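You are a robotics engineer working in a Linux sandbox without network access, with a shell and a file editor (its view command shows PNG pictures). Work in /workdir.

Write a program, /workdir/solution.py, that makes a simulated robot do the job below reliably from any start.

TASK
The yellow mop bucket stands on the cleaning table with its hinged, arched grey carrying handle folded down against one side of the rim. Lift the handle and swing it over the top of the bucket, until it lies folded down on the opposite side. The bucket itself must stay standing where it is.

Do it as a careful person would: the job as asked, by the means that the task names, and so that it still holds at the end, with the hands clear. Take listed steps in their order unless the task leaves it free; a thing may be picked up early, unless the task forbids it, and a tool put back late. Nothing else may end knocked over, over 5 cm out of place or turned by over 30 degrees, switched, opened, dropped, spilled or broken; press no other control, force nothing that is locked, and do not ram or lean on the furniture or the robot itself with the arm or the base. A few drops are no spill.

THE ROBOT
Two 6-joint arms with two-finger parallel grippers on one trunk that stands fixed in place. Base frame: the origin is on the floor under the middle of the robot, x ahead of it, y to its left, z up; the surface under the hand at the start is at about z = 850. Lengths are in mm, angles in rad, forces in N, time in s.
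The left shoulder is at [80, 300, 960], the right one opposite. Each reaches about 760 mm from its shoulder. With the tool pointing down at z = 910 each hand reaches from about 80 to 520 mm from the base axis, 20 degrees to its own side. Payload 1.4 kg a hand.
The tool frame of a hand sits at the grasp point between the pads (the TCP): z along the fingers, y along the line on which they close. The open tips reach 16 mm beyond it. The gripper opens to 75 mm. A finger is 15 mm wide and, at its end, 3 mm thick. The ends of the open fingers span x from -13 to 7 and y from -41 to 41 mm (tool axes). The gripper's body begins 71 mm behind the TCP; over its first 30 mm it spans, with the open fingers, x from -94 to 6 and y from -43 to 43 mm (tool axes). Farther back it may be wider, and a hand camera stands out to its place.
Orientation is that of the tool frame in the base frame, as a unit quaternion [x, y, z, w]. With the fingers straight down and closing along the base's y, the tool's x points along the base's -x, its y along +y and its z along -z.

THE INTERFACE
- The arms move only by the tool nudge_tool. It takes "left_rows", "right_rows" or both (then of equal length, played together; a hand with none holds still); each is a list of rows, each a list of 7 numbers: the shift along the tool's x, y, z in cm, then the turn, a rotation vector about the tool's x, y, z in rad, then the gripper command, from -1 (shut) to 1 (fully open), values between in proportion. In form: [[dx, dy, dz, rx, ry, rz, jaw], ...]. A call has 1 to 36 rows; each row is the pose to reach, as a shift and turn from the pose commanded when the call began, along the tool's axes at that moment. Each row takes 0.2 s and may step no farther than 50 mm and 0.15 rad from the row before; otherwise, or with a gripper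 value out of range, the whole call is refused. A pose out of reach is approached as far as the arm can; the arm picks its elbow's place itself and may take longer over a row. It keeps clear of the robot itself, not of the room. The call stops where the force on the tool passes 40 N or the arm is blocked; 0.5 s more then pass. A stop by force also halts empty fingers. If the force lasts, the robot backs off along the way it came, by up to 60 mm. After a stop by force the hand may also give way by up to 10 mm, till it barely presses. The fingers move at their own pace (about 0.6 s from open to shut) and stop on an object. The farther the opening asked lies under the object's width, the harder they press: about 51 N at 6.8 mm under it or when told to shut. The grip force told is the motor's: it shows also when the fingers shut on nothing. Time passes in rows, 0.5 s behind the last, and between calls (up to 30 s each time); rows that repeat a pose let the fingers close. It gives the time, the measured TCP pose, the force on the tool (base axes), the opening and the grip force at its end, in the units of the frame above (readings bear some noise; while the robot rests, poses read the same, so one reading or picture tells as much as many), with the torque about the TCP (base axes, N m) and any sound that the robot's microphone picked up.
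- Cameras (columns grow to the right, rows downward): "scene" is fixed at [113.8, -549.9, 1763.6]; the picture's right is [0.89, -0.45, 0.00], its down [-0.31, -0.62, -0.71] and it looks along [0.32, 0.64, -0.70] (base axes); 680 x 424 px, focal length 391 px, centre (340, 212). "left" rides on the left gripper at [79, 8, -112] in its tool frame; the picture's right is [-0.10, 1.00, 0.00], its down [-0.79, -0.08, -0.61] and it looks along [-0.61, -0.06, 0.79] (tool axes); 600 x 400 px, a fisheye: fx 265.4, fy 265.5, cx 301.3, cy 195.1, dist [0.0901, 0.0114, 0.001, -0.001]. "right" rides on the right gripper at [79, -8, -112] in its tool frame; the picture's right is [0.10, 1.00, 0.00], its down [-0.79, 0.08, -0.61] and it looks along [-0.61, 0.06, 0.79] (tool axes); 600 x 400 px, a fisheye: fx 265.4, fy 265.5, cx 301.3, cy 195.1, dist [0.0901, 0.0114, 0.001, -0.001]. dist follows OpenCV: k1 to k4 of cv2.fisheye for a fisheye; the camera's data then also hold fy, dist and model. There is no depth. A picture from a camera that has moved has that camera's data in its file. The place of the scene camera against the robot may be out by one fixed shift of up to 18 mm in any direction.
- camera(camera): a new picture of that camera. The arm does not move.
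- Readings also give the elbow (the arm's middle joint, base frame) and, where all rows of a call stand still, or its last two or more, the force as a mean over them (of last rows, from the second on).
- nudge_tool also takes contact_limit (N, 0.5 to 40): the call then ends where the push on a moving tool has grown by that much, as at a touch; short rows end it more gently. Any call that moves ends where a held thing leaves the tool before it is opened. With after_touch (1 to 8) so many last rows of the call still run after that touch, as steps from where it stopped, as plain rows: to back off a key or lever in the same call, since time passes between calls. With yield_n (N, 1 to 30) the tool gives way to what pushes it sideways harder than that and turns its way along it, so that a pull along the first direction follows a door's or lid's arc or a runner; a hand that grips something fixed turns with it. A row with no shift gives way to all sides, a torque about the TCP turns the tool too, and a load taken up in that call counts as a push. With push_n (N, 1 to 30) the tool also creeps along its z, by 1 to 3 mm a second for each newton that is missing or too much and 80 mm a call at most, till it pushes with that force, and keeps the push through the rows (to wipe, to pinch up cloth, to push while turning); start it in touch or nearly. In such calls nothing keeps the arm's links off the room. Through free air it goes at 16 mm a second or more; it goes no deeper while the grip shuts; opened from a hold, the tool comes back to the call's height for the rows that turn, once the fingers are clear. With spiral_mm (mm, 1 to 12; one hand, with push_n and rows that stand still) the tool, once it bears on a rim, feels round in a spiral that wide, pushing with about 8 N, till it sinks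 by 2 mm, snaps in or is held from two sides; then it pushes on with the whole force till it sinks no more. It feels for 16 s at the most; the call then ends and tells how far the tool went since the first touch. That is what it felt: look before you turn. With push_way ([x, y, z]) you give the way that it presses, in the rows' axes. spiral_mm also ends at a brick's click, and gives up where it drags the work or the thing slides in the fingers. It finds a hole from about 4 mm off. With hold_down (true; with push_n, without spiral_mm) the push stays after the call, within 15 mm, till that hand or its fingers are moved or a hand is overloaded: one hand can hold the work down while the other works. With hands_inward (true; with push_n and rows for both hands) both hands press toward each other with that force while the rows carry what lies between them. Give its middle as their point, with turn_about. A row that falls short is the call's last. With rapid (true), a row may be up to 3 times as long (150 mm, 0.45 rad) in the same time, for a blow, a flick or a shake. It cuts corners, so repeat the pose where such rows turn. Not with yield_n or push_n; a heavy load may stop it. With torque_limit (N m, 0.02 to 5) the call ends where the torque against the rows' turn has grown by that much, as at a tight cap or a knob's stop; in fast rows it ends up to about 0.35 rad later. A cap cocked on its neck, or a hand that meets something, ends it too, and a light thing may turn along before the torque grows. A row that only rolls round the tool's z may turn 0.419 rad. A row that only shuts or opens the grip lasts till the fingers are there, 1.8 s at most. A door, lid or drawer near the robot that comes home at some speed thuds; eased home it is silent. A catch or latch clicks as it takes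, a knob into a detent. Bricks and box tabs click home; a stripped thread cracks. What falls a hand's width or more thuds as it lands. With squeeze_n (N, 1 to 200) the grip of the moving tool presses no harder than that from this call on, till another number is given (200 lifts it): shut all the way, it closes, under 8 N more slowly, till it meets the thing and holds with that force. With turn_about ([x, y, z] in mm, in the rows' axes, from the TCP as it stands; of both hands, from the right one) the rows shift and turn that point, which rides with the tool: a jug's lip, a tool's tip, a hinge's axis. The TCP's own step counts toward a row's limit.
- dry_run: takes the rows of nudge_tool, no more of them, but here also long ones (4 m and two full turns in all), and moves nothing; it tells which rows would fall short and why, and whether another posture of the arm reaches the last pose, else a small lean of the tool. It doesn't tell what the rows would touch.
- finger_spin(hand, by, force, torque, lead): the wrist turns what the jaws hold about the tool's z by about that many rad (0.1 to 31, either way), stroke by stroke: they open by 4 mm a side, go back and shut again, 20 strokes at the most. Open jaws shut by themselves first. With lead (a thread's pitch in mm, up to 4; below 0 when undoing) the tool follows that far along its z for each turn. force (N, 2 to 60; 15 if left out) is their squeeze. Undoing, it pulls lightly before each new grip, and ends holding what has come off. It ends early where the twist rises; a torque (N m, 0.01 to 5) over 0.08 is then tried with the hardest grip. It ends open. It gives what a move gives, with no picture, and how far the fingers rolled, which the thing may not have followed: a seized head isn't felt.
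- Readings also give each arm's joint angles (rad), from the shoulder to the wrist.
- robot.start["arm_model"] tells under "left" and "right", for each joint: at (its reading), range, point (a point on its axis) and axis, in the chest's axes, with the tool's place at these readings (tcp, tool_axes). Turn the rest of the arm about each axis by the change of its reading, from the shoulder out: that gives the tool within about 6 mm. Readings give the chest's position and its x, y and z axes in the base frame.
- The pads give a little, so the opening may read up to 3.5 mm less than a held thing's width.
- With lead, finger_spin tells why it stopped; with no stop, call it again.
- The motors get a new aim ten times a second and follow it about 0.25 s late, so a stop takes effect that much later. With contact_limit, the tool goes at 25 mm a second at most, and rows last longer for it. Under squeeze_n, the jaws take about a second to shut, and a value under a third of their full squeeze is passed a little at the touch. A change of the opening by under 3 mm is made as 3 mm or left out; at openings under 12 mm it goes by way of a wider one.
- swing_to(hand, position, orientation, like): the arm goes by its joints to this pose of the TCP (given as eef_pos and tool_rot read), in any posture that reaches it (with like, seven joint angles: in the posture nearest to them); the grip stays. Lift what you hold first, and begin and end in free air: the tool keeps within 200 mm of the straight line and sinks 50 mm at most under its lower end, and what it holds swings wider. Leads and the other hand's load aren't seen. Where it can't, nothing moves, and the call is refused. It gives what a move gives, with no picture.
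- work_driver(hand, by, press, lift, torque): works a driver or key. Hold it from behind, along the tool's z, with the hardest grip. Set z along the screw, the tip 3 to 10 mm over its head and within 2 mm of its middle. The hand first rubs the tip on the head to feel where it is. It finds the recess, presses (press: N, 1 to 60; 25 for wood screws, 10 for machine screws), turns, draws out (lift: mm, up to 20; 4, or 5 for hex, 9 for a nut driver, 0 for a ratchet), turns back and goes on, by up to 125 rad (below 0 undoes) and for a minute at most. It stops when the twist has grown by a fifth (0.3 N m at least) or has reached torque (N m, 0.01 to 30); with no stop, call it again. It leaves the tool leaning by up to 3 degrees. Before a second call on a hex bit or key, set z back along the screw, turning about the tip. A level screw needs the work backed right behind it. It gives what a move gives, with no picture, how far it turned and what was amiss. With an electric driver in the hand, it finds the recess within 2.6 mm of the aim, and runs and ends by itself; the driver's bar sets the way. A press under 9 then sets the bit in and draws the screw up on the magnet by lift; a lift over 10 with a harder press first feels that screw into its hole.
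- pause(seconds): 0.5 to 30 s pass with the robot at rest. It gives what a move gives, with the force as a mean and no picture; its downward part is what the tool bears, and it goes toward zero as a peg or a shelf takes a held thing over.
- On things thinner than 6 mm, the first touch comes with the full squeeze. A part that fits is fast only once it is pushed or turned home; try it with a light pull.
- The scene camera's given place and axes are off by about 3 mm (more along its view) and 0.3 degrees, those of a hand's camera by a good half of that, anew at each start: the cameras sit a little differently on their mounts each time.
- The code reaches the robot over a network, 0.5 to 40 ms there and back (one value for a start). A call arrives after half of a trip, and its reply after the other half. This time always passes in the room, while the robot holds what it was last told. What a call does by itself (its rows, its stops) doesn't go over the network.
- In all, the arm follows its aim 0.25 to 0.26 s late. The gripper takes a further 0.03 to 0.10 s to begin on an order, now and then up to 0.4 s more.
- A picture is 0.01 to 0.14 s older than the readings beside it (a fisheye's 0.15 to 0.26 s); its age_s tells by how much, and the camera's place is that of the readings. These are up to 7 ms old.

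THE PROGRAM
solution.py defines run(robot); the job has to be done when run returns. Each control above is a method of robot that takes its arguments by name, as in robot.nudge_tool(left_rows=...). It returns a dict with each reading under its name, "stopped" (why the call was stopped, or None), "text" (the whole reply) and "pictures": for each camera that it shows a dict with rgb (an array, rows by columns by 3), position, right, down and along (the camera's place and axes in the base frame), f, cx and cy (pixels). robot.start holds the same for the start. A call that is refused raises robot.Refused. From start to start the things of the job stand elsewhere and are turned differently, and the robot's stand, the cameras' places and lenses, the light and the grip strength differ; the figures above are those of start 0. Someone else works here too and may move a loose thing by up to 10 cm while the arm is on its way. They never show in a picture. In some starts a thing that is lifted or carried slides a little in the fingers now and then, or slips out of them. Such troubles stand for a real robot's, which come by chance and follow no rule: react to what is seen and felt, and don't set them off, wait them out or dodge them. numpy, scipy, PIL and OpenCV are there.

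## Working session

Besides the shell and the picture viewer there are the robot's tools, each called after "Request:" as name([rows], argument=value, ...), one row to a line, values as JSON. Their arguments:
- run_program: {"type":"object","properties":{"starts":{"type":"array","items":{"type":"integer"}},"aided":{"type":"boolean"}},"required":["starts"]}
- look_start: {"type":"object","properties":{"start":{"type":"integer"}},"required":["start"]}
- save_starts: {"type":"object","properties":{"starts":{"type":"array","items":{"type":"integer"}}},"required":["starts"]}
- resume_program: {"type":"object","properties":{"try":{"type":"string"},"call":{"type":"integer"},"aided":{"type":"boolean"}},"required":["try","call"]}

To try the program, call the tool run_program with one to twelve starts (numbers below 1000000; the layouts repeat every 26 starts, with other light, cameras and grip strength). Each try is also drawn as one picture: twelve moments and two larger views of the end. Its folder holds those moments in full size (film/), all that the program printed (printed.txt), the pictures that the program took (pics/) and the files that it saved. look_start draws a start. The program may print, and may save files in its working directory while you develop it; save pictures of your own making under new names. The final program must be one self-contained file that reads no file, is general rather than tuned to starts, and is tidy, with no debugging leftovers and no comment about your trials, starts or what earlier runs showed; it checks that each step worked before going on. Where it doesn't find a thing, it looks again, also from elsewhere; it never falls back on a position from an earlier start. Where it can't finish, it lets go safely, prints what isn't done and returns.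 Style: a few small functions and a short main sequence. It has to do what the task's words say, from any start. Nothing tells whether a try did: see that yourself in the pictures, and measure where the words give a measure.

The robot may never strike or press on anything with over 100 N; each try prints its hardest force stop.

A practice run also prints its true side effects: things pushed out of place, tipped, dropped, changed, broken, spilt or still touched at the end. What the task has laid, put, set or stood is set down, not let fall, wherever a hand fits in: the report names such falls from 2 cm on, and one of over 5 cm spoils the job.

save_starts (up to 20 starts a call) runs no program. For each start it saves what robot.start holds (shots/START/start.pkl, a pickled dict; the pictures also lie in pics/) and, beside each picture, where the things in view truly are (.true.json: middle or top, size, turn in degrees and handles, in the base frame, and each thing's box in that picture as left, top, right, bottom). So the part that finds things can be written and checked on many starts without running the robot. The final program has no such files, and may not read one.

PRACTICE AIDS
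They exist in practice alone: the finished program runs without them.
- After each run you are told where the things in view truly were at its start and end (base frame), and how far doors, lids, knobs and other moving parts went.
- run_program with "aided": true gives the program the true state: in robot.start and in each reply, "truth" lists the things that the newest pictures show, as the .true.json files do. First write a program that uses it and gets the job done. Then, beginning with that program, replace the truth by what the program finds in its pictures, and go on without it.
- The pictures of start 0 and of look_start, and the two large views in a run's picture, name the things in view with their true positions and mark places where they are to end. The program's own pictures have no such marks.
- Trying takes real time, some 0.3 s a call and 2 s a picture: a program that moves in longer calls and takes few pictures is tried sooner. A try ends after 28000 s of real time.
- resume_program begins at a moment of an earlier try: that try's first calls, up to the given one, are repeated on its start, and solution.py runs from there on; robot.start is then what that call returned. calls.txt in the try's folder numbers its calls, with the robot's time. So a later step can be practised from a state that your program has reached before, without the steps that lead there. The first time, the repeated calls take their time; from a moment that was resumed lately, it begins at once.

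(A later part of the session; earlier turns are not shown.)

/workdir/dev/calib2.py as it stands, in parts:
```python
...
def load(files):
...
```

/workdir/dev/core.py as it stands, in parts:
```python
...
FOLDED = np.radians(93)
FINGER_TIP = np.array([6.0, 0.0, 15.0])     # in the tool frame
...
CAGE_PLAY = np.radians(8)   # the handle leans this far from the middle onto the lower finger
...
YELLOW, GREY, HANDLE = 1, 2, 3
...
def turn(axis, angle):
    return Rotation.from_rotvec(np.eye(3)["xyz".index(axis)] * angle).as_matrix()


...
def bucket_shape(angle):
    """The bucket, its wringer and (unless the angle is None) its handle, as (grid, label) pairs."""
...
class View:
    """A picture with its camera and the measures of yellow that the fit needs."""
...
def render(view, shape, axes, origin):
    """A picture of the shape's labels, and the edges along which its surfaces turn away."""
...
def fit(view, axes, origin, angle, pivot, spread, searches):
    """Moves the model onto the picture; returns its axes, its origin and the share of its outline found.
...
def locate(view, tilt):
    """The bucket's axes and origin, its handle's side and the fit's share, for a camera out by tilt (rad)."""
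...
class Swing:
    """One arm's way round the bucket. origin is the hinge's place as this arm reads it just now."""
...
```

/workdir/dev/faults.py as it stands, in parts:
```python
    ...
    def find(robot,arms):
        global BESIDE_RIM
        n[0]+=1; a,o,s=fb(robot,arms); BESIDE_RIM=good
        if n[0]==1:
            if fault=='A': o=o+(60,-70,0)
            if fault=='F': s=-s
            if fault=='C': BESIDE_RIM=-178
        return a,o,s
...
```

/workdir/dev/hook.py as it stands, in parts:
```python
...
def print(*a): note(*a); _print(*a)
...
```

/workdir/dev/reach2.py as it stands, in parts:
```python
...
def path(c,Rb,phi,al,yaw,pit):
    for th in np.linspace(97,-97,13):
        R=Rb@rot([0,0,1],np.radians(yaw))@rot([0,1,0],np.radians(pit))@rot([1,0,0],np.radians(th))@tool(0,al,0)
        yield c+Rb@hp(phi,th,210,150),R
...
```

View /tmp/m42.png

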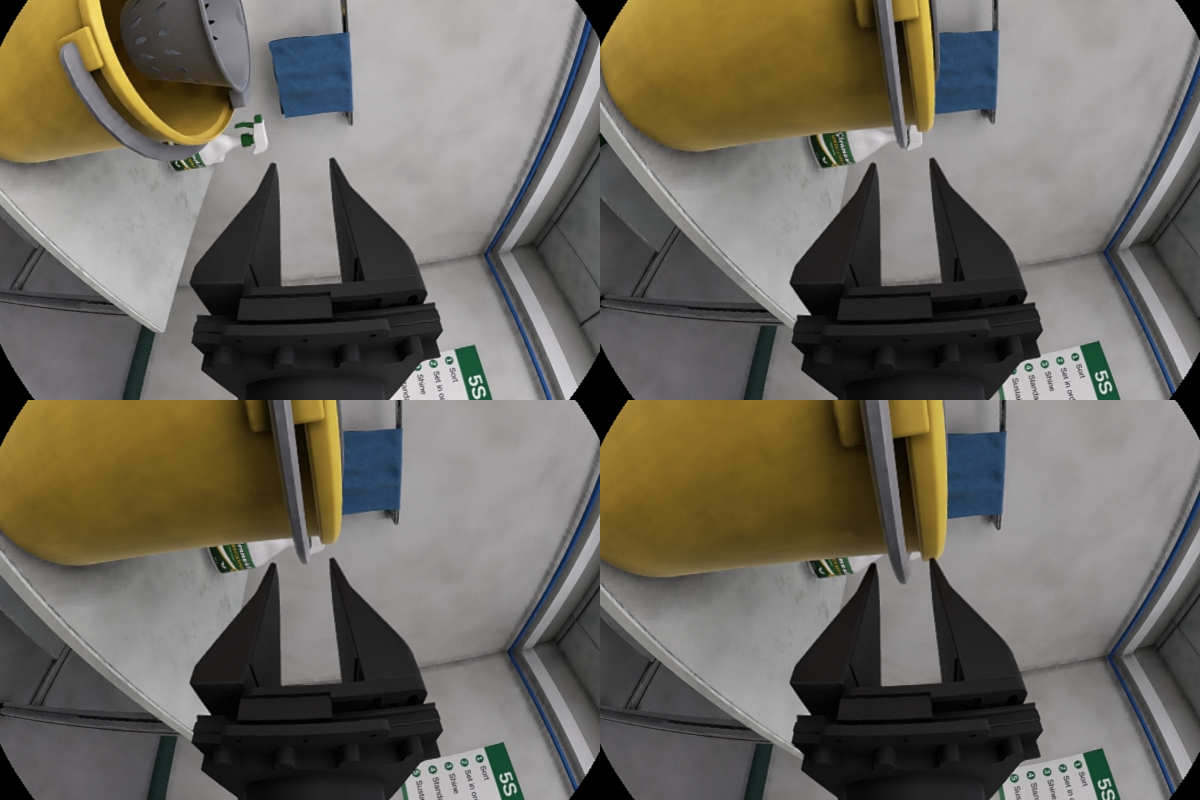

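```bash
cd /workdir && cat dev/replay.py; cp solution.py dev/final_v1.py; cd dev && cat core.py hook.py > ../solution.py
```

```text
import sys,pickle,glob,time
from core import *
np.set_printoptions(precision=1,suppress=True,linewidth=220)
def frames(f):
    log=pickle.load(open(f+'/log.pkl','rb')); tr={}
    for k,r in enumerate(log):
        for x in r.get('truth',[]) or []: tr[x['name']]=x
        if 'clock' in r: last=r
        if k:
            for n,c in r.get('pictures',{}).items():
                if n!='scene':
                    R=Rotation.from_quat(last[n+'_tool_rot']).as_matrix(); h=tr.get('mop bucket handle')
                    yield k,c,np.array(last[n+'_eef_pos'])+R@FINGER_TIP,R,h
def clear(t):
    g=np.array([t[0]/186.8**2,t[1]/136.5**2]); k=np.hypot(t[0]/186.8,t[1]/136.5)
    return (k-1)*k/np.linalg.norm(g)
if __name__=='__main__':
  for f in sys.argv[1:]:
    print(f); first=True; prev={}
    for k,c,tip,R,h in frames(f):
        A=turn('z',np.arctan2(h['axis'][1],h['axis'][0])); o=np.array(h['pivot']); v=View(c); th=np.radians(h['now']); out=''
        for sp in [(.03,4),(.05,8)]:
            if first: a,oo,sh=fit(v,bucket_shape(th),A,o,tip,(.06,)*3+(12,)*3,(72,24))
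            else:
                dR,dt=prev[sp]; a,oo,sh=fit(v,bucket_shape(th),dR@A,tip+dR@(o+dt-tip),tip,(sp[0],)*3+(sp[1],)*3,())
            t=(tip-oo)@a; dt=tip-A@t-o
            if sh>.5 or first: prev[sp]=(a@A.T,dt)
            out+=' | %.2f dt%s rot%s clr %5.1f'%(sh,dt@A,np.degrees(Rotation.from_matrix(a@A.T).as_rotvec()),clear(np.array([t[0],np.hypot(t[1],t[2])])))
        first=False
        print(k,'th %4.0f'%h['now'],'hand %4.0f'%np.degrees(np.arctan2(-t[1],t[2])),len(outline(v,bucket_shape(th),a,oo)[0]),out,[tuple(np.round(handle_cover(v,a,oo,s*FOLDED),2).tolist()) for s in(1,-1)])
```

Request:
run_program(starts=[42,46,48], aided=true)

```text
start 42: the program ran to its end; ended at 102 s after 93 calls; force stops 0; side effects: none; picture: runs/013_start42/film.png
truly, at the start (base frame, mm): mop bucket handle middle [518.0, 50.0, 1091.0], turned to 93.0 degrees (shut 93.0, open -93.0); mop bucket middle [526.0, 142.0, 995.0], turned -5.0 degrees; sponge middle [540.0, 500.0, 866.0]; spray bottle middle [740.0, -150.0, 985.0], turned -90.0 degrees; spray bottle trigger middle [740.0, -113.0, 1075.0], turned to -0.0 degrees (shut 0.0, open 20.0)
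truly, at the end (base frame, mm): mop bucket handle middle [518.0, 50.0, 1091.0], turned to 93.0 degrees (shut 93.0, open -93.0); mop bucket middle [526.0, 142.0, 995.0], turned -5.0 degrees
truly, parts that move: mop bucket handle turns from 93 (shut) to -93 (open) degrees: 93 at the start, 93 to 93 on the way, 93 at the end; spray bottle trigger turns from 0 (shut) to 20 (open) degrees: -0 at the start, -0 to -0 on the way, -0 at the end
[ 525.  136. 1096.] 1 left 0.0
Setback: the handle is no longer in its place
[ 525.  136. 1096.] 1 left 0.0
Setback: the handle is no longer in its place
[ 525.  136. 1096.] 1 left 0.0
Setback: the handle is no longer in its place
[ 525.  136. 1096.] 1 left 0.0
Setback: the handle is no longer in its place
[ 525.  136. 1096.] 1 left 0.0
Setback: the handle is no longer in its place
Not done: the handle wasn't seen lying folded down on the other side.

start 46: the program ran to its end; ended at 104 s after 113 calls; force stops 0; side effects: none; picture: runs/013_start46/film.png
truly, at the start (base frame, mm): mop bucket handle middle [628.0, -70.0, 1091.0], turned to 93.0 degrees (shut 93.0, open -93.0); sponge middle [540.0, 400.0, 866.0]; mop bucket middle [618.0, 22.0, 995.0], turned 6.0 degrees; water jug middle [780.0, 350.0, 922.0], turned -90.0 degrees
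truly, at the end (base frame, mm): mop bucket handle middle [608.0, 114.0, 1091.0], turned to -93.0 degrees (shut 93.0, open -93.0); sponge middle [540.0, 400.0, 866.0]
truly, parts that move: mop bucket handle turns from 93 (shut) to -93 (open) degrees: 93 at the start, -93 to 93 on the way, -93 at the end; spray bottle trigger turns from 0 (shut) to 20 (open) degrees: -0 at the start, -0 to -0 on the way, -0 at the end
[ 621.   12. 1096.] 1 right 0.0
Setback: the handle is no longer in its place
[ 621.   11. 1096.] 1 right 0.0
Setback: the handle is no longer in its place
[ 621.   11. 1096.] 1 right 0.0
The handle lies folded down on the other side.

start 48: the program ran to its end; ended at 80 s after 87 calls; force stops 0; side effects: none; picture: runs/013_start48/film.png
truly, at the start (base frame, mm): mop bucket handle middle [550.0, -30.0, 1091.0], turned to 93.0 degrees (shut 93.0, open -93.0); sponge middle [540.0, 400.0, 866.0]; mop bucket middle [524.0, 59.0, 995.0], turned 16.0 degrees; spray bottle middle [740.0, -250.0, 985.0], turned -90.0 degrees; water jug middle [780.0, 350.0, 922.0], turned -90.0 degrees; spray bottle trigger middle [740.0, -213.0, 1075.0], turned to -0.0 degrees (shut 0.0, open 20.0)
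truly, at the end (base frame, mm): mop bucket handle middle [498.0, 148.0, 1091.0], turned to -93.0 degrees (shut 93.0, open -93.0); sponge middle [540.0, 400.0, 866.0]
truly, parts that move: mop bucket handle turns from 93 (shut) to -93 (open) degrees: 93 at the start, -93 to 93 on the way, -93 at the end; spray bottle trigger turns from 0 (shut) to 20 (open) degrees: -0 at the start, -0 to -0 on the way, -0 at the end
[ 517.   51. 1096.] 1 right 0.0
REFUSED swing
The handle lies folded down on the other side.
```

```bash
cd /workdir && cp dev/final_v1.py solution.py; head -30 runs/013_start42/notes.txt; echo; head -30 runs/013_start46/notes.txt; ls runs
```

```text
     truth #5 scene 93.0 [526.0, 142.0, 1096.0] -0.09
[ 525.  136. 1096.] 1 left 0.0
     truth #8 left 93.0 [526.0, 142.0, 1096.0] -0.09
  look   93 share 0.81 0.81 0.52 0.51 shift [5.  3.7 2.4] tip [-214.6  -82.3  125.9] ang 33 clr 92.9 rot [-0.4  0.4  1.4]
     truth #10 left 93.0 [526.0, 142.0, 1096.0] -0.09
  look   93 share 0.92 0.92 0.80 0.80 shift [ 3.7 -1.1 -3. ] tip [-214.4  -79.7   59.9] ang 53 clr 60.2 rot [-0.4  0.6  1.9]
     truth #12 left 93.0 [526.0, 142.0, 1096.0] -0.09
  look   93 share 0.86 0.86 0.92 0.92 shift [-3.2  1.5  0.7] tip [-207.8  -81.2   -5.9] ang 94 clr 44.8 rot [0.4 1.2 0.7]
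     truth #15 left 93.0 [526.0, 142.0, 1096.0] -0.09
  look   93 share 0.78 0.78 0.95 0.95 shift [-1.1  0.8 -0.1] tip [-178.5  -79.3   -4.9] ang 94 clr 20.0 rot [0.1 0.9 0.7]
Setback: the handle is no longer in its place
     truth #20 scene 93.0 [526.0, 142.0, 1096.0] -0.09
[ 525.  136. 1096.] 1 left 0.0
     truth #23 left 93.0 [526.0, 142.0, 1096.0] -0.09
  look   93 share 0.82 0.82 0.55 0.55 shift [6.1 2.9 2.3] tip [-215.9  -81.   125.2] ang 33 clr 92.8 rot [-0.2  0.4  2.2]
     truth #26 left 93.0 [526.0, 142.0, 1096.0] -0.09
  look   93 share 0.86 0.86 0.72 0.72 shift [ 3.4 -1.1 -2.3] tip [-214.1  -79.1   57.8] ang 54 clr 59.0 rot [-0.2  0.7  2.1]
     truth #28 left 93.0 [526.0, 142.0, 1096.0] -0.09
  look   93 share 0.83 0.83 0.93 0.93 shift [-1.3  2.3  0.4] tip [-208.2  -83.    -3.6] ang 92 clr 46.0 rot [0.5 1.6 0.7]
     truth #31 left 93.0 [526.0, 142.0, 1096.0] -0.09
  look   93 share 0.83 0.83 0.93 0.93 shift [-3.4  3.2 -0.4] tip [-175.5  -82.6   -5.5] ang 94 clr 19.7 rot [ 0.4  1.4 -0.3]
     truth #33 left 93.0 [526.0, 142.0, 1096.0] -0.09
  look   93 share 0.76 0.77 0.97 0.97 shift [-1.4  0.4  0.9] tip [-156.9  -81.2   -4.2] ang 93 clr 4.8 rot [-0.   0.9 -0.3]
Setback: the handle is no longer in its place
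     truth #38 scene 93.0 [526.0, 142.0, 1096.0] -0.09
[ 525.  136. 1096.] 1 left 0.0
     truth #41 left 93.0 [526.0, 142.0, 1096.0] -0.09
  look   93 share 0.80 0.80 0.53 0.52 shift [5.8 2.2 2.6] tip [-215.5  -80.7  126. ] ang 33 clr 92.9 rot [-0.5  0.2  2.1]
     truth #44 left 93.0 [526.0, 142.0, 1096.0] -0.09
  look   93 share 0.91 0.91 0.79 0.79 shift [ 3.8 -1.1 -2.6] tip [-214.   -79.2   57.8] ang 54 clr 58.9 rot [-0.2  0.7  2.2]

     truth #5 scene 93.0 [618.0, 22.0, 1096.0] 0.11
[ 621.   12. 1096.] 1 right 0.0
     truth #8 right 93.0 [618.0, 22.0, 1096.0] 0.11
  look   93 share 0.76 0.77 0.44 0.72 shift [ 14.7  10.5 -13. ] tip [-225.6  -90.9  142.5] ang 33 clr 113.3 rot [-0.6  2.7  2.5]
     truth #10 right 93.0 [618.0, 22.0, 1096.0] 0.11
  look   93 share 0.91 0.91 0.86 0.86 shift [ 6.7 -3.4 -6.7] tip [-216.9  -77.4   63. ] ang 51 clr 62.3 rot [-2.4  2.7  1.6]
     truth #15 right 93.0 [618.0, 22.0, 1096.0] 0.11
  look   93 share 0.79 0.79 0.96 0.96 shift [-2.6  1.1  0.9] tip [-207.6  -80.9   -5.7] ang 94 clr 44.5 rot [-2.2  3.1  1.2]
Setback: the handle is no longer in its place
     truth #19 scene 93.0 [618.0, 22.0, 1096.0] 0.11
[ 621.   11. 1096.] 1 right 0.0
     truth #22 right 93.0 [618.0, 22.0, 1096.0] 0.11
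  look   93 share 0.74 0.75 0.71 0.70 shift [ 14.5  11.1 -12.2] tip [-225.7  -91.9  143.5] ang 33 clr 114.3 rot [-0.7  2.7  2.5]
     truth #24 right 93.0 [618.0, 22.0, 1096.0] 0.11
  look   93 share 0.90 0.90 0.85 0.85 shift [ 6.2 -3.  -8.8] tip [-215.6  -76.2   62.9] ang 50 clr 60.6 rot [-2.4  2.7  1.8]
     truth #26 right 93.0 [618.0, 22.0, 1096.0] 0.11
  look   93 share 0.79 0.81 0.96 0.96 shift [-0.4 -1.7  1.9] tip [-210.8  -77.7   -6.4] ang 95 clr 45.6 rot [-2.2  3.   1.9]
     truth #31 right 93.0 [618.0, 22.0, 1096.0] 0.11
  look   93 share 0.79 0.79 0.96 0.96 shift [-0.4  0.3  0.9] tip [-179.2  -80.4   -5.1] ang 94 clr 21.2 rot [-1.9  3.2  1.4]
Setback: the handle is no longer in its place
     truth #36 scene 93.0 [618.0, 22.0, 1096.0] 0.11
[ 621.   11. 1096.] 1 right 0.0
     truth #39 right 93.0 [618.0, 22.0, 1096.0] 0.11
  look   93 share 0.74 0.75 0.48 0.71 shift [ 15.4  12.3 -15.3] tip [-226.4  -92.7  145.4] ang 33 clr 116.3 rot [-0.9  2.6  2.5]
     truth #41 right 93.0 [618.0, 22.0, 1096.0] 0.11
  look   93 share 0.91 0.91 0.83 0.83 shift [ 5.1 -2.7 -4.2] tip [-214.3  -76.9   58.7] ang 53 clr 58.4 rot [-2.3  2.6  1.3]
     truth #43 right 93.0 [618.0, 22.0, 1096.0] 0.11
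  look   93 share 0.82 0.82 0.97 0.97 shift [-1.3 -2.7  0.1] tip [-208.8  -76.4   -4. ] ang 93 clr 43.2 rot [-2.2  2.7  1.8]
     truth #46 right 93.0 [618.0, 22.0, 1096.0] 0.11
  look   93 share 0.87 0.87 0.97 0.97 shift [ 1.8 -0.2  0.5] tip [-181.3  -80.    -5.9] ang 94 clr 22.7 rot [-1.9  3.6  1.5]
003_start0
004_start0
005_start0
006_start1
006_start18
006_start21
006_start7
007_start18
007_start21
007_start4
007_start7
008_start4
009_start0
009_start1
009_start3
010_start26
010_start27
010_start28
010_start29
010_start30
010_start31
010_start32
010_start33
010_start34
010_start35
010_start36
010_start37
011_start0
011_start1
011_start15
011_start18
011_start19
011_start21
011_start3
011_start4
011_start5
011_start6
011_start8
011_start9
012_start38
012_start39
012_start40
012_start41
012_start42
012_start43
012_start44
012_start45
012_start46
012_start47
012_start48
012_start49
013_start42
013_start46
013_start48
```

```bash
cd /workdir && ls runs/*/log.pkl | wc -l; ls runs/*/log.pkl | tr '\n' ' '; echo; grep -n "Setback\|look" runs/011_start18/notes.txt | head -40; nproc
```

```text
41
runs/003_start0/log.pkl runs/004_start0/log.pkl runs/005_start0/log.pkl runs/006_start1/log.pkl runs/006_start18/log.pkl runs/006_start21/log.pkl runs/006_start7/log.pkl runs/007_start18/log.pkl runs/007_start21/log.pkl runs/007_start4/log.pkl runs/007_start7/log.pkl runs/009_start0/log.pkl runs/009_start1/log.pkl runs/009_start3/log.pkl runs/010_start26/log.pkl runs/010_start27/log.pkl runs/010_start28/log.pkl runs/010_start29/log.pkl runs/010_start30/log.pkl runs/010_start31/log.pkl runs/010_start32/log.pkl runs/010_start33/log.pkl runs/010_start34/log.pkl runs/010_start35/log.pkl runs/010_start36/log.pkl runs/010_start37/log.pkl runs/011_start0/log.pkl runs/011_start1/log.pkl runs/011_start15/log.pkl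 runs/011_start18/log.pkl runs/011_start19/log.pkl runs/011_start21/log.pkl runs/011_start3/log.pkl runs/011_start4/log.pkl runs/011_start5/log.pkl runs/011_start6/log.pkl runs/011_start8/log.pkl runs/011_start9/log.pkl runs/013_start42/log.pkl runs/013_start46/log.pkl runs/013_start48/log.pkl 
6:  look   93 share 0.88 0.87 0.80 0.78 shift [ 2.1 -8.8 14.5] tip [-215.8  -72.5  112. ] ang 33 clr 82.0 rot [5.1 0.7 1.7]
8:  look   93 share 0.91 0.92 0.93 0.93 shift [-4.1 -1.8  5.3] tip [-206.3  -77.7   50.4] ang 57 clr 49.7 rot [5.1 0.7 1.2]
10:  look   93 share 0.86 0.88 0.96 0.96 shift [-3.5  3.9 -3.1] tip [-206.5  -84.8   -0.4] ang 90 clr 45.5 rot [5.  0.8 1. ]
12:  look   93 share 0.89 0.89 0.96 0.96 shift [1.2 1.1 1.3] tip [-180.7  -80.4   -7.1] ang 95 clr 22.4 rot [4.7 0.3 0.2]
14:  look   93 share 0.92 0.92 0.99 0.99 shift [-0.2 -0.2  0.2] tip [-157.4  -79.7   -3.6] ang 93 clr 4.2 rot [4.7 0.1 0. ]
20:  look   92 share 0.97 0.97 0.97 0.97 shift [ 3.  -0.7  1.2] tip [-160.1  -79.2    7.8] ang 84 clr 6.1 rot [5.  0.5 0.5]
24:  look   84 share 0.97 0.97 0.56 0.95 shift [0.1 1.7 1.4] tip [-158.2  -78.3   18.2] ang 77 clr 5.2 rot [ 4.2  0.4 -0. ]
28:  look   73 share 0.94 0.94 0.48 0.48 shift [ 0.2  2.2 -1.7] tip [-157.7  -77.9   37.3] ang 64 clr 8.9 rot [ 4.4  0.4 -1.2]
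32:  look   66 share 0.94 0.91 0.49 0.49 shift [0.6 3.6 0.7] tip [-156.8  -72.2   42.1] ang 60 clr 6.4 rot [ 4.8  0.5 -1.2]
39:  look   47 share 0.93 0.93 0.44 0.44 shift [-1.5 -3.2 -1.8] tip [-132.5  -48.5   65.3] ang 37 clr -11.7 rot [ 4.6  0.1 -0.6]
46:  look   24 share 0.93 0.93 0.64 0.64 shift [-3.   2.8 -1.5] tip [-129.1  -24.6   78.5] ang 17 clr -13.3 rot [4.7 0.2 0.7]
56:  look  -26 share 0.72 0.73 0.70 0.72 shift [ 2.3  2.6 -1.5] tip [-134.6   23.3   82.7] ang -16 clr -6.9 rot [4.8 1.1 1.2]
62:  look  -43 share 0.42 0.81 0.37 0.62 shift [ 1.7  0.1 -5.1] tip [-133.4   46.2   71.4] ang -33 clr -8.3 rot [ 4.2  2.2 -0.1]
68:  look  -93 share 0.82 0.83 0.61 0.64 shift [-5.7 -3.   6.8] tip [-208.1   79.   118.5] ang -34 clr 82.8 rot [4.3 1.  1.2]
2
```

```bash
cd /workdir && grep -h "look   93" runs/010_start*/notes.txt | cut -c1-60 | head -70; cat dev/faults.py | head -80
```

```text
  look   93 share 0.85 0.89 0.56 0.57 shift [ 1.4 22.4 -3.2]
  look   93 share 0.84 0.87 0.69 0.69 shift [ 6.7  0.5 -2.5]
  look   93 share 0.85 0.85 0.92 0.92 shift [-2.   0.3 -0.9]
  look   93 share 0.73 0.75 0.93 0.93 shift [-0.   0.9 -0.4]
  look   93 share 0.79 0.77 0.92 0.92 shift [ 0.8  0.2 -1.3]
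  look   93 share 0.77 0.76 0.62 0.61 shift [-10.7   9.4  20
  look   93 share 0.90 0.90 0.82 0.82 shift [ 1.1 -1.5  2. ]
  look   93 share 0.90 0.90 0.97 0.97 shift [-2.4 -0.2 -1.6]
  look   93 share 0.97 0.97 0.95 0.95 shift [-1.7  4.2  0.2]
  look   93 share 0.97 0.97 0.97 0.97 shift [0.8 0.2 0.4] ti
  look   93 share 0.96 0.96 0.96 0.96 shift [-1.1 -0.   0.7]
  look   93 share 0.82 0.82 0.52 0.52 shift [-14.3   0.4  12
  look   93 share 0.81 0.81 0.72 0.72 shift [ 2.7 -0.6 -2. ]
  look   93 share 0.90 0.91 0.93 0.93 shift [-1.   1.3  1.3]
  look   93 share 0.87 0.91 0.90 0.90 shift [-1.   0.3  1. ]
  look   93 share 0.86 0.88 0.91 0.91 shift [1.1 0.1 0.2] ti
  look   93 share 0.76 0.76 0.58 0.57 shift [16.8  3.2  1.4]
  look   93 share 0.92 0.92 0.82 0.82 shift [ 4.2 -0.6 -2.3]
  look   93 share 0.92 0.92 0.94 0.94 shift [-2.1  0.8  0.6]
  look   93 share 0.93 0.93 0.95 0.95 shift [-0.7 -1.2  0.1]
  look   93 share 0.91 0.90 0.92 0.92 shift [ 2.   1.5 -0.3]
  look   93 share 0.88 0.88 0.88 0.88 shift [-1.8 -0.3 -0.3]
  look   93 share 0.23 0.76 0.64 0.61 shift [36.3  4.  -6. ]
  look   93 share 0.88 0.88 0.82 0.82 shift [ 1.4 -0.2 -0.4]
  look   93 share 0.80 0.80 0.95 0.95 shift [-1.7  1.8 -1.3]
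  look   93 share 0.97 0.97 0.96 0.96 shift [0.5 1.1 1.1] ti
  look   93 share 0.95 0.95 0.94 0.94 shift [-0.4 -0.4 -1.4]
  look   93 share 0.98 0.98 0.98 0.98 shift [-1.4  2.5  0.8]
  look   93 share 0.80 0.78 0.69 0.60 shift [10.   7.4 -1. ]
  look   93 share 0.91 0.91 0.88 0.88 shift [-0.8 -1.6  1.1]
  look   93 share 0.87 0.87 0.97 0.97 shift [-1.8  2.4  0.6]
  look   93 share 0.91 0.91 0.96 0.96 shift [0.  0.3 1.1] ti
  look   93 share 0.86 0.86 0.96 0.96 shift [-0.   0.6 -1.2]
  look   93 share 0.89 0.89 0.89 0.89 shift [ 0.7 -0.9 -0.1]
  look   93 share 0.75 0.75 0.64 0.67 shift [20.2 -3.3 -2.8]
  look   93 share 0.86 0.86 0.83 0.83 shift [ 0.3 -0.1  2.1]
  look   93 share 0.86 0.86 0.97 0.97 shift [-2.4  2.2 -2.1]
  look   93 share 0.82 0.80 0.96 0.96 shift [-0.4  1.9  2.5]
  look   93 share 0.85 0.89 0.93 0.93 shift [ 1.2  0.5 -1.5]
  look   93 share 0.79 0.78 0.79 0.78 shift [-0.8  0.1  1.5]
  look   93 share 0.79 0.84 0.67 0.67 shift [ 19.1 -17.6  -8
  look   93 share 0.94 0.94 0.94 0.94 shift [-2.6  0.   5.6]
  look   93 share 0.85 0.86 0.97 0.97 shift [-1.7  2.4 -0.4]
  look   93 share 0.85 0.85 0.92 0.92 shift [0.9 0.3 0.4] ti
  look   93 share 0.96 0.98 0.96 0.96 shift [-0.   0.4 -0.8]
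  look   93 share 0.99 0.99 0.99 0.99 shift [-1.7  1.1  0. ]
  look   93 share 0.13 0.79 0.61 0.58 shift [19.3 -1.   3.7]
  look   93 share 0.95 0.95 0.86 0.86 shift [ 3.5 -2.7 -1.6]
  look   93 share 0.95 0.95 0.96 0.96 shift [-2.7  0.9 -0.5]
  look   93 share 0.94 0.94 0.97 0.97 shift [0.6 0.  1.3] ti
  look   93 share 0.91 0.92 0.95 0.96 shift [ 0.5  0.9 -0.6]
  look   93 share 0.95 0.95 0.95 0.95 shift [-2.5  1.6  1.1]
  look   93 share 0.83 0.83 0.46 0.47 shift [ -1.6 -13.7   4
  look   93 share 0.83 0.83 0.71 0.71 shift [ 2.3 -4.1 -2.3]
  look   93 share 0.97 0.97 0.96 0.96 shift [-5.1  0.6  0.3]
  look   93 share 0.91 0.91 0.92 0.92 shift [2.3 2.1 0.6] ti
  look   93 share 0.97 0.97 0.92 0.92 shift [-0.4  1.1  0.3]
  look   93 share 0.96 0.96 0.96 0.96 shift [-1.8  1.3  0.1]
  look   93 share 0.72 0.73 0.68 0.66 shift [-0.4  3.1 10.5]
  look   93 share 0.91 0.91 0.83 0.83 shift [-0.2 -2.1 -1.7]
  look   93 share 0.92 0.92 0.94 0.94 shift [-1.9  0.6  1.4]
  look   93 share 0.83 0.83 0.96 0.96 shift [-0.1  1.3  3.6]
  look   93 share 0.95 0.95 0.96 0.96 shift [ 0.7 -0.  -1.6]
  look   93 share 0.94 0.94 0.94 0.94 shift [-2.5  0.9  1. ]
  look   93 share 0.79 0.79 0.45 0.47 shift [-0.1 -0.   7.7]
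  look   93 share 0.72 0.72 0.72 0.72 shift [ 1.5 -1.8 -0.7]
  look   93 share 0.94 0.94 0.96 0.96 shift [-0.1  1.   1.5]
  look   93 share 0.95 0.95 0.93 0.93 shift [ 0.6  1.6 -0.3]
  look   93 share 0.87 0.87 0.91 0.91 shift [0.  0.4 0.5] ti
  look   93 share 0.94 0.94 0.94 0.94 shift [ 0.1 -1.1  1.4]

_r0=run
def run(robot):
    global find_bucket, BESIDE_RIM, locate
    p=[t for t in robot.start['truth'] if t['name']=='mop bucket handle'] or [t for t in robot.start['truth'] if t['name']=='mop bucket']
    p=p[0].get('pivot',p[0]['centre']); key=(round(p[0]),round(p[1]))
    fault={(532,54):'A',(571,22):'B',(591,129):'C',(519,76):'D',(505,34):'E',(529,134):'F',(487,89):'G',(500,144):'G',(579,136):'G',(615,39):'H',(584,47):'I',(532,30):'E'}[key]
    print('fault',fault); n=[0]; fb=find_bucket; th=Swing.take_handle; arc=Swing.arc; lo=locate; good=BESIDE_RIM
    def find(robot,arms):
        global BESIDE_RIM
        n[0]+=1; a,o,s=fb(robot,arms); BESIDE_RIM=good
        if n[0]==1:
            if fault=='A': o=o+(60,-70,0)
            if fault=='F': s=-s
            if fault=='C': BESIDE_RIM=-178
        return a,o,s
    find_bucket=find
    def take(self,side):
        if fault=='B' and n[0]==1: self.origin=self.origin+self.axes@(-60,40,0)
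        th(self,side)
    Swing.take_handle=take
    done=[]
    def arc2(self,goal):
        global BESIDE_RIM
        if n[0]==1:
            if fault=='D' and goal<0: BESIDE_RIM=-147
            if fault=='I' and goal<0: BESIDE_RIM=-172
            if fault=='H' and 0<goal<.5 and not done: done.append(1); raise Trouble('injected')
        arc(self,goal)
    Swing.arc=arc2
    def loc(view,tilt):
        r=lo(view,tilt); print('locate',r[1].round(),np.degrees(np.arctan2(r[0][1,0],r[0][0,0])).round(),r[2],round(r[3],2))
        return (*r[:3],0.0) if fault=='E' and tilt<.01 else r
    locate=loc
    if fault=='G': Arm.swing=lambda s,p,a:s.line(p,a)
    _r0(robot)
```

```bash
cd /workdir && sed -n 55,70p runs/011_start18/notes.txt; cat > dev/cache.py <<'E'
"""Replays Swing.look on logged runs (both hypotheses), and caches the fits for offline checks."""
import sys,pickle,glob,os
from core import *
import core
def go(f):
    log=pickle.load(open(f+'/log.pkl','rb')); out=[]; it=iter(range(1,len(log)))
    tr={}; last=None; state=None
    for k,r in enumerate(log):
        for x in r.get('truth',[]) or []: tr[x['name']]=x
        if 'clock' in r: last=r
        if not k: continue
        for n,c in r.get('pictures',{}).items():
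            if 'clock' in r and r.get('text','').find('camera')<0 and len(r['pictures'])>0 and False: continue
            if n=='scene': continue
            R=Rotation.from_quat(last[n+'_tool_rot']).as_matrix(); tip=np.array(last[n+'_eef_pos'])+R@FINGER_TIP
            out.append((k,n,c,tip,R,tr.get('mop bucket handle'),'truth' in r and any(x['name']=='mop bucket handle' for x in r['truth'])))
    return out
if __name__=='__main__':
    fr=go(sys.argv[1]); print(len(fr))
    for k,n,c,tip,R,h,fresh in fr: print(k,n,h and h['now'],fresh,tip.round())
E
cd dev; python3 cache.py ../runs/011_start18 | head -30
```

```text
     truth #56 right -21.3 [487.0, 89.0, 1096.0] 0.03
  look  -26 share 0.72 0.73 0.70 0.72 shift [ 2.3  2.6 -1.5] tip [-134.6   23.3   82.7] ang -16 clr -6.9 rot [4.8 1.1 1.2]
  arc  -20 lag [-1.2  0.8 -2.6]
  arc  -26 lag [ 0.6  0.6 -3. ]
  arc  -32 lag [ 0.2 -0.7 -0.2]
  arc  -36 lag [ 0.2 -0.7  1.6]
     truth #61 right -39.4 [487.0, 89.0, 1096.0] 0.03
  look  -43 share 0.42 0.81 0.37 0.62 shift [ 1.7  0.1 -5.1] tip [-133.4   46.2   71.4] ang -33 clr -8.3 rot [ 4.2  2.2 -0.1]
Set back: the handle isn't on the fingers
     truth #66 scene -93.0 [487.0, 89.0, 1096.0] 0.03
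locate [ 482.   93. 1096.] 2.0 -1 0.92
[ 482.   93. 1096.] -1 right 16.0
     truth #69 right -93.0 [487.0, 89.0, 1096.0] 0.03
  look  -93 share 0.82 0.83 0.61 0.64 shift [-5.7 -3.   6.8] tip [-208.1   79.   118.5] ang -34 clr 82.8 rot [4.3 1.  1.2]
The handle lies folded down on the other side.
14
8 right 93.0 True [ 271.    4. 1222.]
12 right 93.0 True [ 277.   -3. 1166.]
15 right 93.0 True [ 273.   -6. 1112.]
18 right 93.0 True [ 300.    0. 1107.]
21 right 93.0 True [3.230e+02 1.000e+00 1.111e+03]
26 right 90.0 True [3.230e+02 1.000e+00 1.123e+03]
29 right 81.5 True [ 325.    4. 1135.]
32 right 69.7 True [ 326.    7. 1153.]
35 right 62.7 True [ 327.   16. 1158.]
41 right 42.2 True [ 349.   37. 1180.]
47 right 22.1 True [ 349.   64. 1191.]
56 right -21.3 True [ 344.  114. 1194.]
61 right -39.4 True [ 346.  137. 1177.]
69 right -93.0 True [ 266.  163. 1221.]
```

```bash
cd /workdir/dev && cat > cache.py <<'E'
"""Replays the hand pictures of logged runs, and caches the fitted poses for offline checks."""
import sys,pickle,glob,os
from core import *
def frames(f):
    log=pickle.load(open(f+'/log.pkl','rb')); tr={}; last=None
    for k,r in enumerate(log):
        for x in r.get('truth',[]) or []: tr[x['name']]=x
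        if 'clock' in r: last=r
        if not k: continue
        for n,c in r.get('pictures',{}).items():
            if n=='scene': yield k,n,c,None,None; continue
            R=Rotation.from_quat(last[n+'_tool_rot']).as_matrix(); tip=np.array(last[n+'_eef_pos'])+R@FINGER_TIP
            yield k,n,c,tip,tr.get('mop bucket handle')
def go(f):
    out=[]; A=None; prev=None
    for k,n,c,tip,h in frames(f):
        if n=='scene':
            prev=None
            if A is None: A,o,_,_=locate(View(c),.005)
            continue
        if h: A=turn('z',np.arctan2(h['axis'][1],h['axis'][0])); o=np.array(h['pivot'])
        v=View(c)
        dR,dt=prev or (np.eye(3),np.zeros(3))
        t=(tip-o-dt)@A; ha=np.arctan2(-t[1],t[2]); carried=t[0]>-170
        g=np.clip(ha+np.sign(ha)*CAGE_PLAY,-FOLDED,FOLDED) if carried else np.sign(ha)*FOLDED
        th=np.radians(h['now']) if h else g
        L=16 if prev else 50
        sp=(0.002*L,)*3+(0.3*L,)*3+(.05 if carried else .002,)
        fs=[fit(v,dR@A,tip+dR@(o+dt-tip),a,tip,sp,s) for a in (th,) for s in ((),(2*L,16))]
        a,oo,sh=max(fs,key=lambda x:x[2])
        t=(tip-oo)@a
        if sh>.5: prev=(a@A.T,tip-A@t-o)
        out.append(dict(run=f,k=k,hand=n,cam=c,axes=a,origin=oo,share=sh,t=t,true=np.degrees(th),aided=bool(h),guess=g,tip=tip))
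    return out
if __name__=='__main__':
    for f in sys.argv[1:]:
        os.makedirs('/tmp/cache',exist_ok=True)
        pickle.dump(go(f),open('/tmp/cache/'+os.path.basename(f)+'.pkl','wb'))
E
ls -d ../runs/00[679]* ../runs/01[013]* | OMP_NUM_THREADS=1 xargs -P2 -n4 python3 cache.py; ls /tmp/cache | wc -l
```

```text
38
```

```bash
cd /workdir/dev && cat > votes.py <<'E'
import pickle,glob
from core import *
rows=[]
for f in sorted(glob.glob('/tmp/cache/*.pkl')):
    for d in pickle.load(open(f,'rb')):
        if d['share']<.55: print('poor',f,d['k'],round(d['share'],2),d['true'],d['t'].round()); continue
        v=View(d['cam']); t=d['t']; ha=np.arctan2(-t[1],t[2]); side=np.sign(ha)
        carried=t[0]>-170 and t[2]<100
        bare,_=render(v,bucket_shape(None),d['axes'],d['origin'])
        full,_=render(v,bucket_shape(side*FOLDED),d['axes'],d['origin'])
        car,_=render(v,bucket_shape(d['guess']),d['axes'],d['origin'])
        res=[]
        for b in (bare,car):
            strip=cv2.erode(np.uint8((b==YELLOW)&(full==HANDLE)),np.ones((3,3)))>0
            strip&=(v.bright>50)|(v.yellow>.25)
            res+=[strip.sum(),(v.yellow[strip]<.2).sum()/max(20,strip.sum())]
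        rows.append((f[11:-4],d['k'],d['hand'],d['aided'],np.degrees(ha),t[0],t[2],d['true'],d['share'],*res))
pickle.dump(rows,open('/tmp/votes.pkl','wb'))
E
python3 votes.py; python3 - <<'E'
import pickle,numpy as np
rows=pickle.load(open('/tmp/votes.pkl','rb'))
print(len(rows))
import collections
G=collections.defaultdict(list)
for r in rows:
    run,k,hand,aided,ha,x,z,true,sh,n1,f1,n2,f2=r
    folded=abs(true)>91 and np.sign(true)==np.sign(ha)
    if x<-170 or z>100: key=('out','hover' if z>100 else 'z60' if z>30 else 'clear' if x<-195 else 'near',int(np.sign(ha)),folded)
    else: key=('in',int(np.round(ha/10)*10),folded)
    G[key].append(r)
for key in sorted(G,key=str):
    a=np.array([r[9:] for r in G[key]],float)
    print(key,len(a),'n %d..%d f %.2f..%.2f | n %d..%d f %.2f..%.2f'%tuple(x for j in range(4) for x in (a[:,j].min(),a[:,j].max())))
E
```

```text
poor /tmp/cache/007_start18.pkl 31 0.53 -0.6 [-131.    6.   84.]
poor /tmp/cache/010_start36.pkl 77 0.48 -86.19120037115107 [-155.   79.   19.]
poor /tmp/cache/010_start36.pkl 84 0.54 -93.0 [-158.   79.   -3.]
776
('in', -10, np.False_) 3 n 16..4288 f 0.05..0.15 | n 16..3971 f 0.01..0.15
('in', -100, np.True_) 1 n 3650..3650 f 1.00..1.00 | n 0..0 f 0.00..0.00
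('in', -20, np.False_) 26 n 941..6714 f 0.00..0.43 | n 548..5935 f 0.00..0.09
('in', -30, np.False_) 18 n 600..7055 f 0.01..0.86 | n 85..6156 f 0.00..0.24
('in', -40, np.False_) 19 n 1027..7072 f 0.01..0.40 | n 555..6047 f 0.00..0.06
('in', -50, np.False_) 38 n 1468..5433 f 0.04..0.37 | n 932..4541 f 0.00..0.07
('in', -60, np.False_) 51 n 1889..3953 f 0.10..0.58 | n 889..3171 f 0.00..0.11
('in', -70, np.False_) 33 n 2094..3824 f 0.20..0.84 | n 459..2572 f 0.01..0.26
('in', -80, np.False_) 29 n 2753..3874 f 0.39..0.96 | n 116..1585 f 0.02..0.25
('in', -80, np.True_) 8 n 2615..3514 f 0.97..1.00 | n 0..0 f 0.00..0.00
('in', -90, np.False_) 2 n 2536..2737 f 0.21..0.22 | n 0..0 f 0.00..0.00
('in', -90, np.True_) 45 n 3136..4033 f 0.94..1.00 | n 0..0 f 0.00..0.00
('in', 0, np.False_) 4 n 1..779 f 0.03..0.69 | n 0..662 f 0.00..0.15
('in', 10, np.False_) 6 n 2748..4827 f 0.02..0.09 | n 2748..4529 f 0.01..0.02
('in', 20, np.False_) 24 n 1719..6987 f 0.01..0.13 | n 1719..6344 f 0.01..0.04
('in', 30, np.False_) 3 n 2217..4100 f 0.03..0.05 | n 2217..3912 f 0.01..0.05
('in', 30, np.True_) 1 n 8252..8252 f 0.99..0.99 | n 7354..7354 f 0.99..0.99
('in', 40, np.False_) 27 n 3450..6404 f 0.01..0.18 | n 3121..5780 f 0.01..0.02
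('in', 50, np.False_) 6 n 2824..3410 f 0.01..0.19 | n 2342..3272 f 0.01..0.03
('in', 50, np.True_) 1 n 4403..4403 f 1.00..1.00 | n 4249..4249 f 1.00..1.00
('in', 60, np.False_) 42 n 2918..3894 f 0.02..0.34 | n 2060..3572 f 0.01..0.06
('in', 60, np.True_) 4 n 2773..3616 f 0.96..1.00 | n 1923..3302 f 0.95..1.00
('in', 70, np.False_) 53 n 2663..4192 f 0.05..0.58 | n 1392..3234 f 0.02..0.15
('in', 70, np.True_) 3 n 2741..3544 f 0.34..1.00 | n 1795..2763 f 0.03..1.00
('in', 80, np.False_) 19 n 2388..3974 f 0.19..0.91 | n 0..2097 f 0.00..0.27
('in', 80, np.True_) 7 n 2918..3653 f 0.91..1.00 | n 0..1195 f 0.00..1.00
('in', 90, np.True_) 69 n 2347..3794 f 0.93..1.00 | n 0..0 f 0.00..0.00
('out', 'clear', -1, np.False_) 1 n 1796..1796 f 0.20..0.20 | n 0..0 f 0.00..0.00
('out', 'clear', -1, np.True_) 31 n 1605..1997 f 0.96..1.00 | n 0..0 f 0.00..0.00
('out', 'clear', 1, np.True_) 47 n 1315..2020 f 0.99..1.00 | n 0..0 f 0.00..0.00
('out', 'hover', -1, np.False_) 4 n 1697..2299 f 0.03..0.18 | n 0..1790 f 0.00..0.03
('out', 'hover', -1, np.True_) 2 n 1765..2379 f 0.98..0.98 | n 0..0 f 0.00..0.00
('out', 'hover', 1, np.True_) 47 n 1744..3201 f 0.98..1.00 | n 0..2479 f 0.00..0.99
('out', 'near', -1, np.False_) 1 n 2389..2389 f 0.24..0.24 | n 0..0 f 0.00..0.00
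('out', 'near', 1, np.True_) 48 n 1702..2748 f 0.98..1.00 | n 0..0 f 0.00..0.00
('out', 'z60', -1, np.True_) 1 n 2807..2807 f 1.00..1.00 | n 0..0 f 0.00..0.00
('out', 'z60', 1, np.True_) 52 n 850..2750 f 0.98..1.00 | n 0..1978 f 0.00..1.00
```

```bash
cd /workdir/dev && python3 - <<'E'
import pickle,numpy as np,cv2
rows=pickle.load(open('/tmp/votes.pkl','rb'))
for r in rows:
    run,k,hand,aided,ha,x,z,true,sh,n1,f1,n2,f2=r
    folded=abs(true)>91 and np.sign(true)==np.sign(ha)
    if (folded and f1<.93) or (not folded and f2>.2): print(run,k,hand,aided,*np.round(r[4:],2))
ims=[]
for run,ks in (('010_start36',(74,77,81,84)),('011_start18',(56,61))):
    for d in pickle.load(open('/tmp/cache/%s.pkl'%run,'rb')):
        if d['k']>=70 or run!='010_start36': print(run,d['k'],round(d['share'],2),d['t'].round(1),round(d['true']))
        if d['k'] in ks or (run=='010_start36' and 73<=d['k']<=88): ims.append(d['cam']['rgb'][...,::-1])
ims=ims[:6]
while len(ims)%2: ims.append(ims[0]*0)
cv2.imwrite('/tmp/odd.png',np.vstack([np.hstack(ims[i:i+2]) for i in range(0,len(ims),2)]))
E
grep look ../runs/010_start36/notes.txt | tail -9
```

```text
006_start18 24 right True -27.35 -130.32 71.72 93.0 0.86 741.0 0.35 212.0 0.24
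006_start7 39 right True -76.76 -151.33 18.17 -84.8 0.77 3874.0 0.69 1585.0 0.25
007_start18 41 right True -72.23 -157.52 24.86 -82.1 0.82 2094.0 0.84 459.0 0.26
007_start18 43 right True -79.73 -154.4 15.44 -88.8 0.88 2838.0 0.96 116.0 0.21
009_start0 40 left True 68.6 -166.02 30.45 93.0 0.65 2795.0 0.34 1914.0 0.03
010_start35 26 left False 84.66 -156.67 7.55 92.37 0.96 3488.0 0.91 0.0 0.0
010_start37 32 left False 75.98 -160.58 19.23 83.38 0.85 3472.0 0.72 1319.0 0.27
011_start15 28 left True 84.33 -154.38 7.91 91.7 0.82 3653.0 0.92 0.0 0.0
011_start18 61 right True -31.35 -135.11 71.44 -39.4 0.82 600.0 0.86 85.0 0.21
011_start21 25 left True 75.26 -158.95 20.19 83.3 0.81 3335.0 0.64 1523.0 0.2
011_start3 53 left True 85.26 -155.75 6.69 91.1 0.91 3583.0 0.93 0.0 0.0
010_start36 70 0.68 [-159.6   72.    34.7] -73
010_start36 74 0.71 [-158.9   75.1   29.3] -78
010_start36 77 0.48 [-154.9   79.3   19.1] -86
010_start36 81 0.63 [-156.    78.6    8.1] -93
010_start36 84 0.54 [-158.2   79.3   -3.3] -93
010_start36 86 0.67 [-213.7   83.3  -17.5] -93
011_start18 8 0.91 [-217.4  -67.2  112.5] 93
011_start18 12 0.93 [-207.4  -73.9   50.4] 93
011_start18 15 0.88 [-210.   -80.2   -0.7] 93
011_start18 18 0.93 [-184.9  -75.6   -7.6] 93
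011_start18 21 0.94 [-161.   -76.5   -3.9] 93
011_start18 26 0.96 [-162.1  -77.     7.7] 90
011_start18 29 0.95 [-160.3  -76.9   18. ] 82
011_start18 32 0.9 [-158.1  -77.    37.4] 70
011_start18 35 0.95 [-155.9  -71.3   42.5] 63
011_start18 41 0.96 [-132.8  -47.6   65.4] 42
011_start18 47 0.93 [-129.1  -24.6   78.5] 22
011_start18 56 0.78 [-134.4   23.5   82.7] -21
011_start18 61 0.82 [-135.1   43.5   71.4] -39
011_start18 69 0.84 [-208.1   79.1  118.4] -93
  look  -43 share 0.97 0.97 0.41 0.41 shift [-0.6  1.5 -0.1] tip [-132.    43.9   65.3] ang -34 clr -14.2 rot [ 0.9 -1.7  0.1]
  look  -57 share 0.84 0.84 0.46 0.46 shift [ 1.4  1.2 -0.1] tip [-147.6   58.9   52.2] ang -48 clr -3.6 rot [ 0.  -0.3 -1.7]
  look  -66 share 0.77 0.77 0.46 0.46 shift [-0.8  2.8  0.4] tip [-157.8   64.2   42.2] ang -57 clr 2.5 rot [-0.6 -0.1 -2.6]
  look  -73 share 0.68 0.68 0.44 0.44 shift [ 2.1  0.9 -1.1] tip [-159.6   72.    34.7] ang -64 clr 5.9 rot [-0.5  1.1 -3. ]
  look  -78 share 0.71 0.70 0.42 0.41 shift [ 0.8  1.2 -1.5] tip [-158.9   75.1   29.3] ang -69 clr 5.9 rot [-1.6  2.  -4.8]
  look  -86 share 0.44 0.48 0.35 0.35 shift [-2.4 -0.5 -2.6] tip [-154.9   79.3   19.1] ang -76 clr 3.6 rot [-2.1  2.1 -5.7]
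  look  -93 share 0.63 0.57 0.63 0.57 shift [-1.9  0.7 -1.7] tip [-156.    78.6    8.1] ang -84 clr 2.7 rot [-1.2  1.7 -5.3]
  look  -93 share 0.52 0.54 0.52 0.54 shift [-0.2  0.3 -1. ] tip [-158.2   79.3   -3.3] ang -92 clr 4.4 rot [-2.7  2.3 -5.6]
  look  -93 share 0.70 0.69 0.94 0.94 shift [-2.  -0.6  5.2] tip [-205.8   83.9  -17.5] ang -102 clr 45.4 rot [ 1.4 -0.9 -2.2]
```

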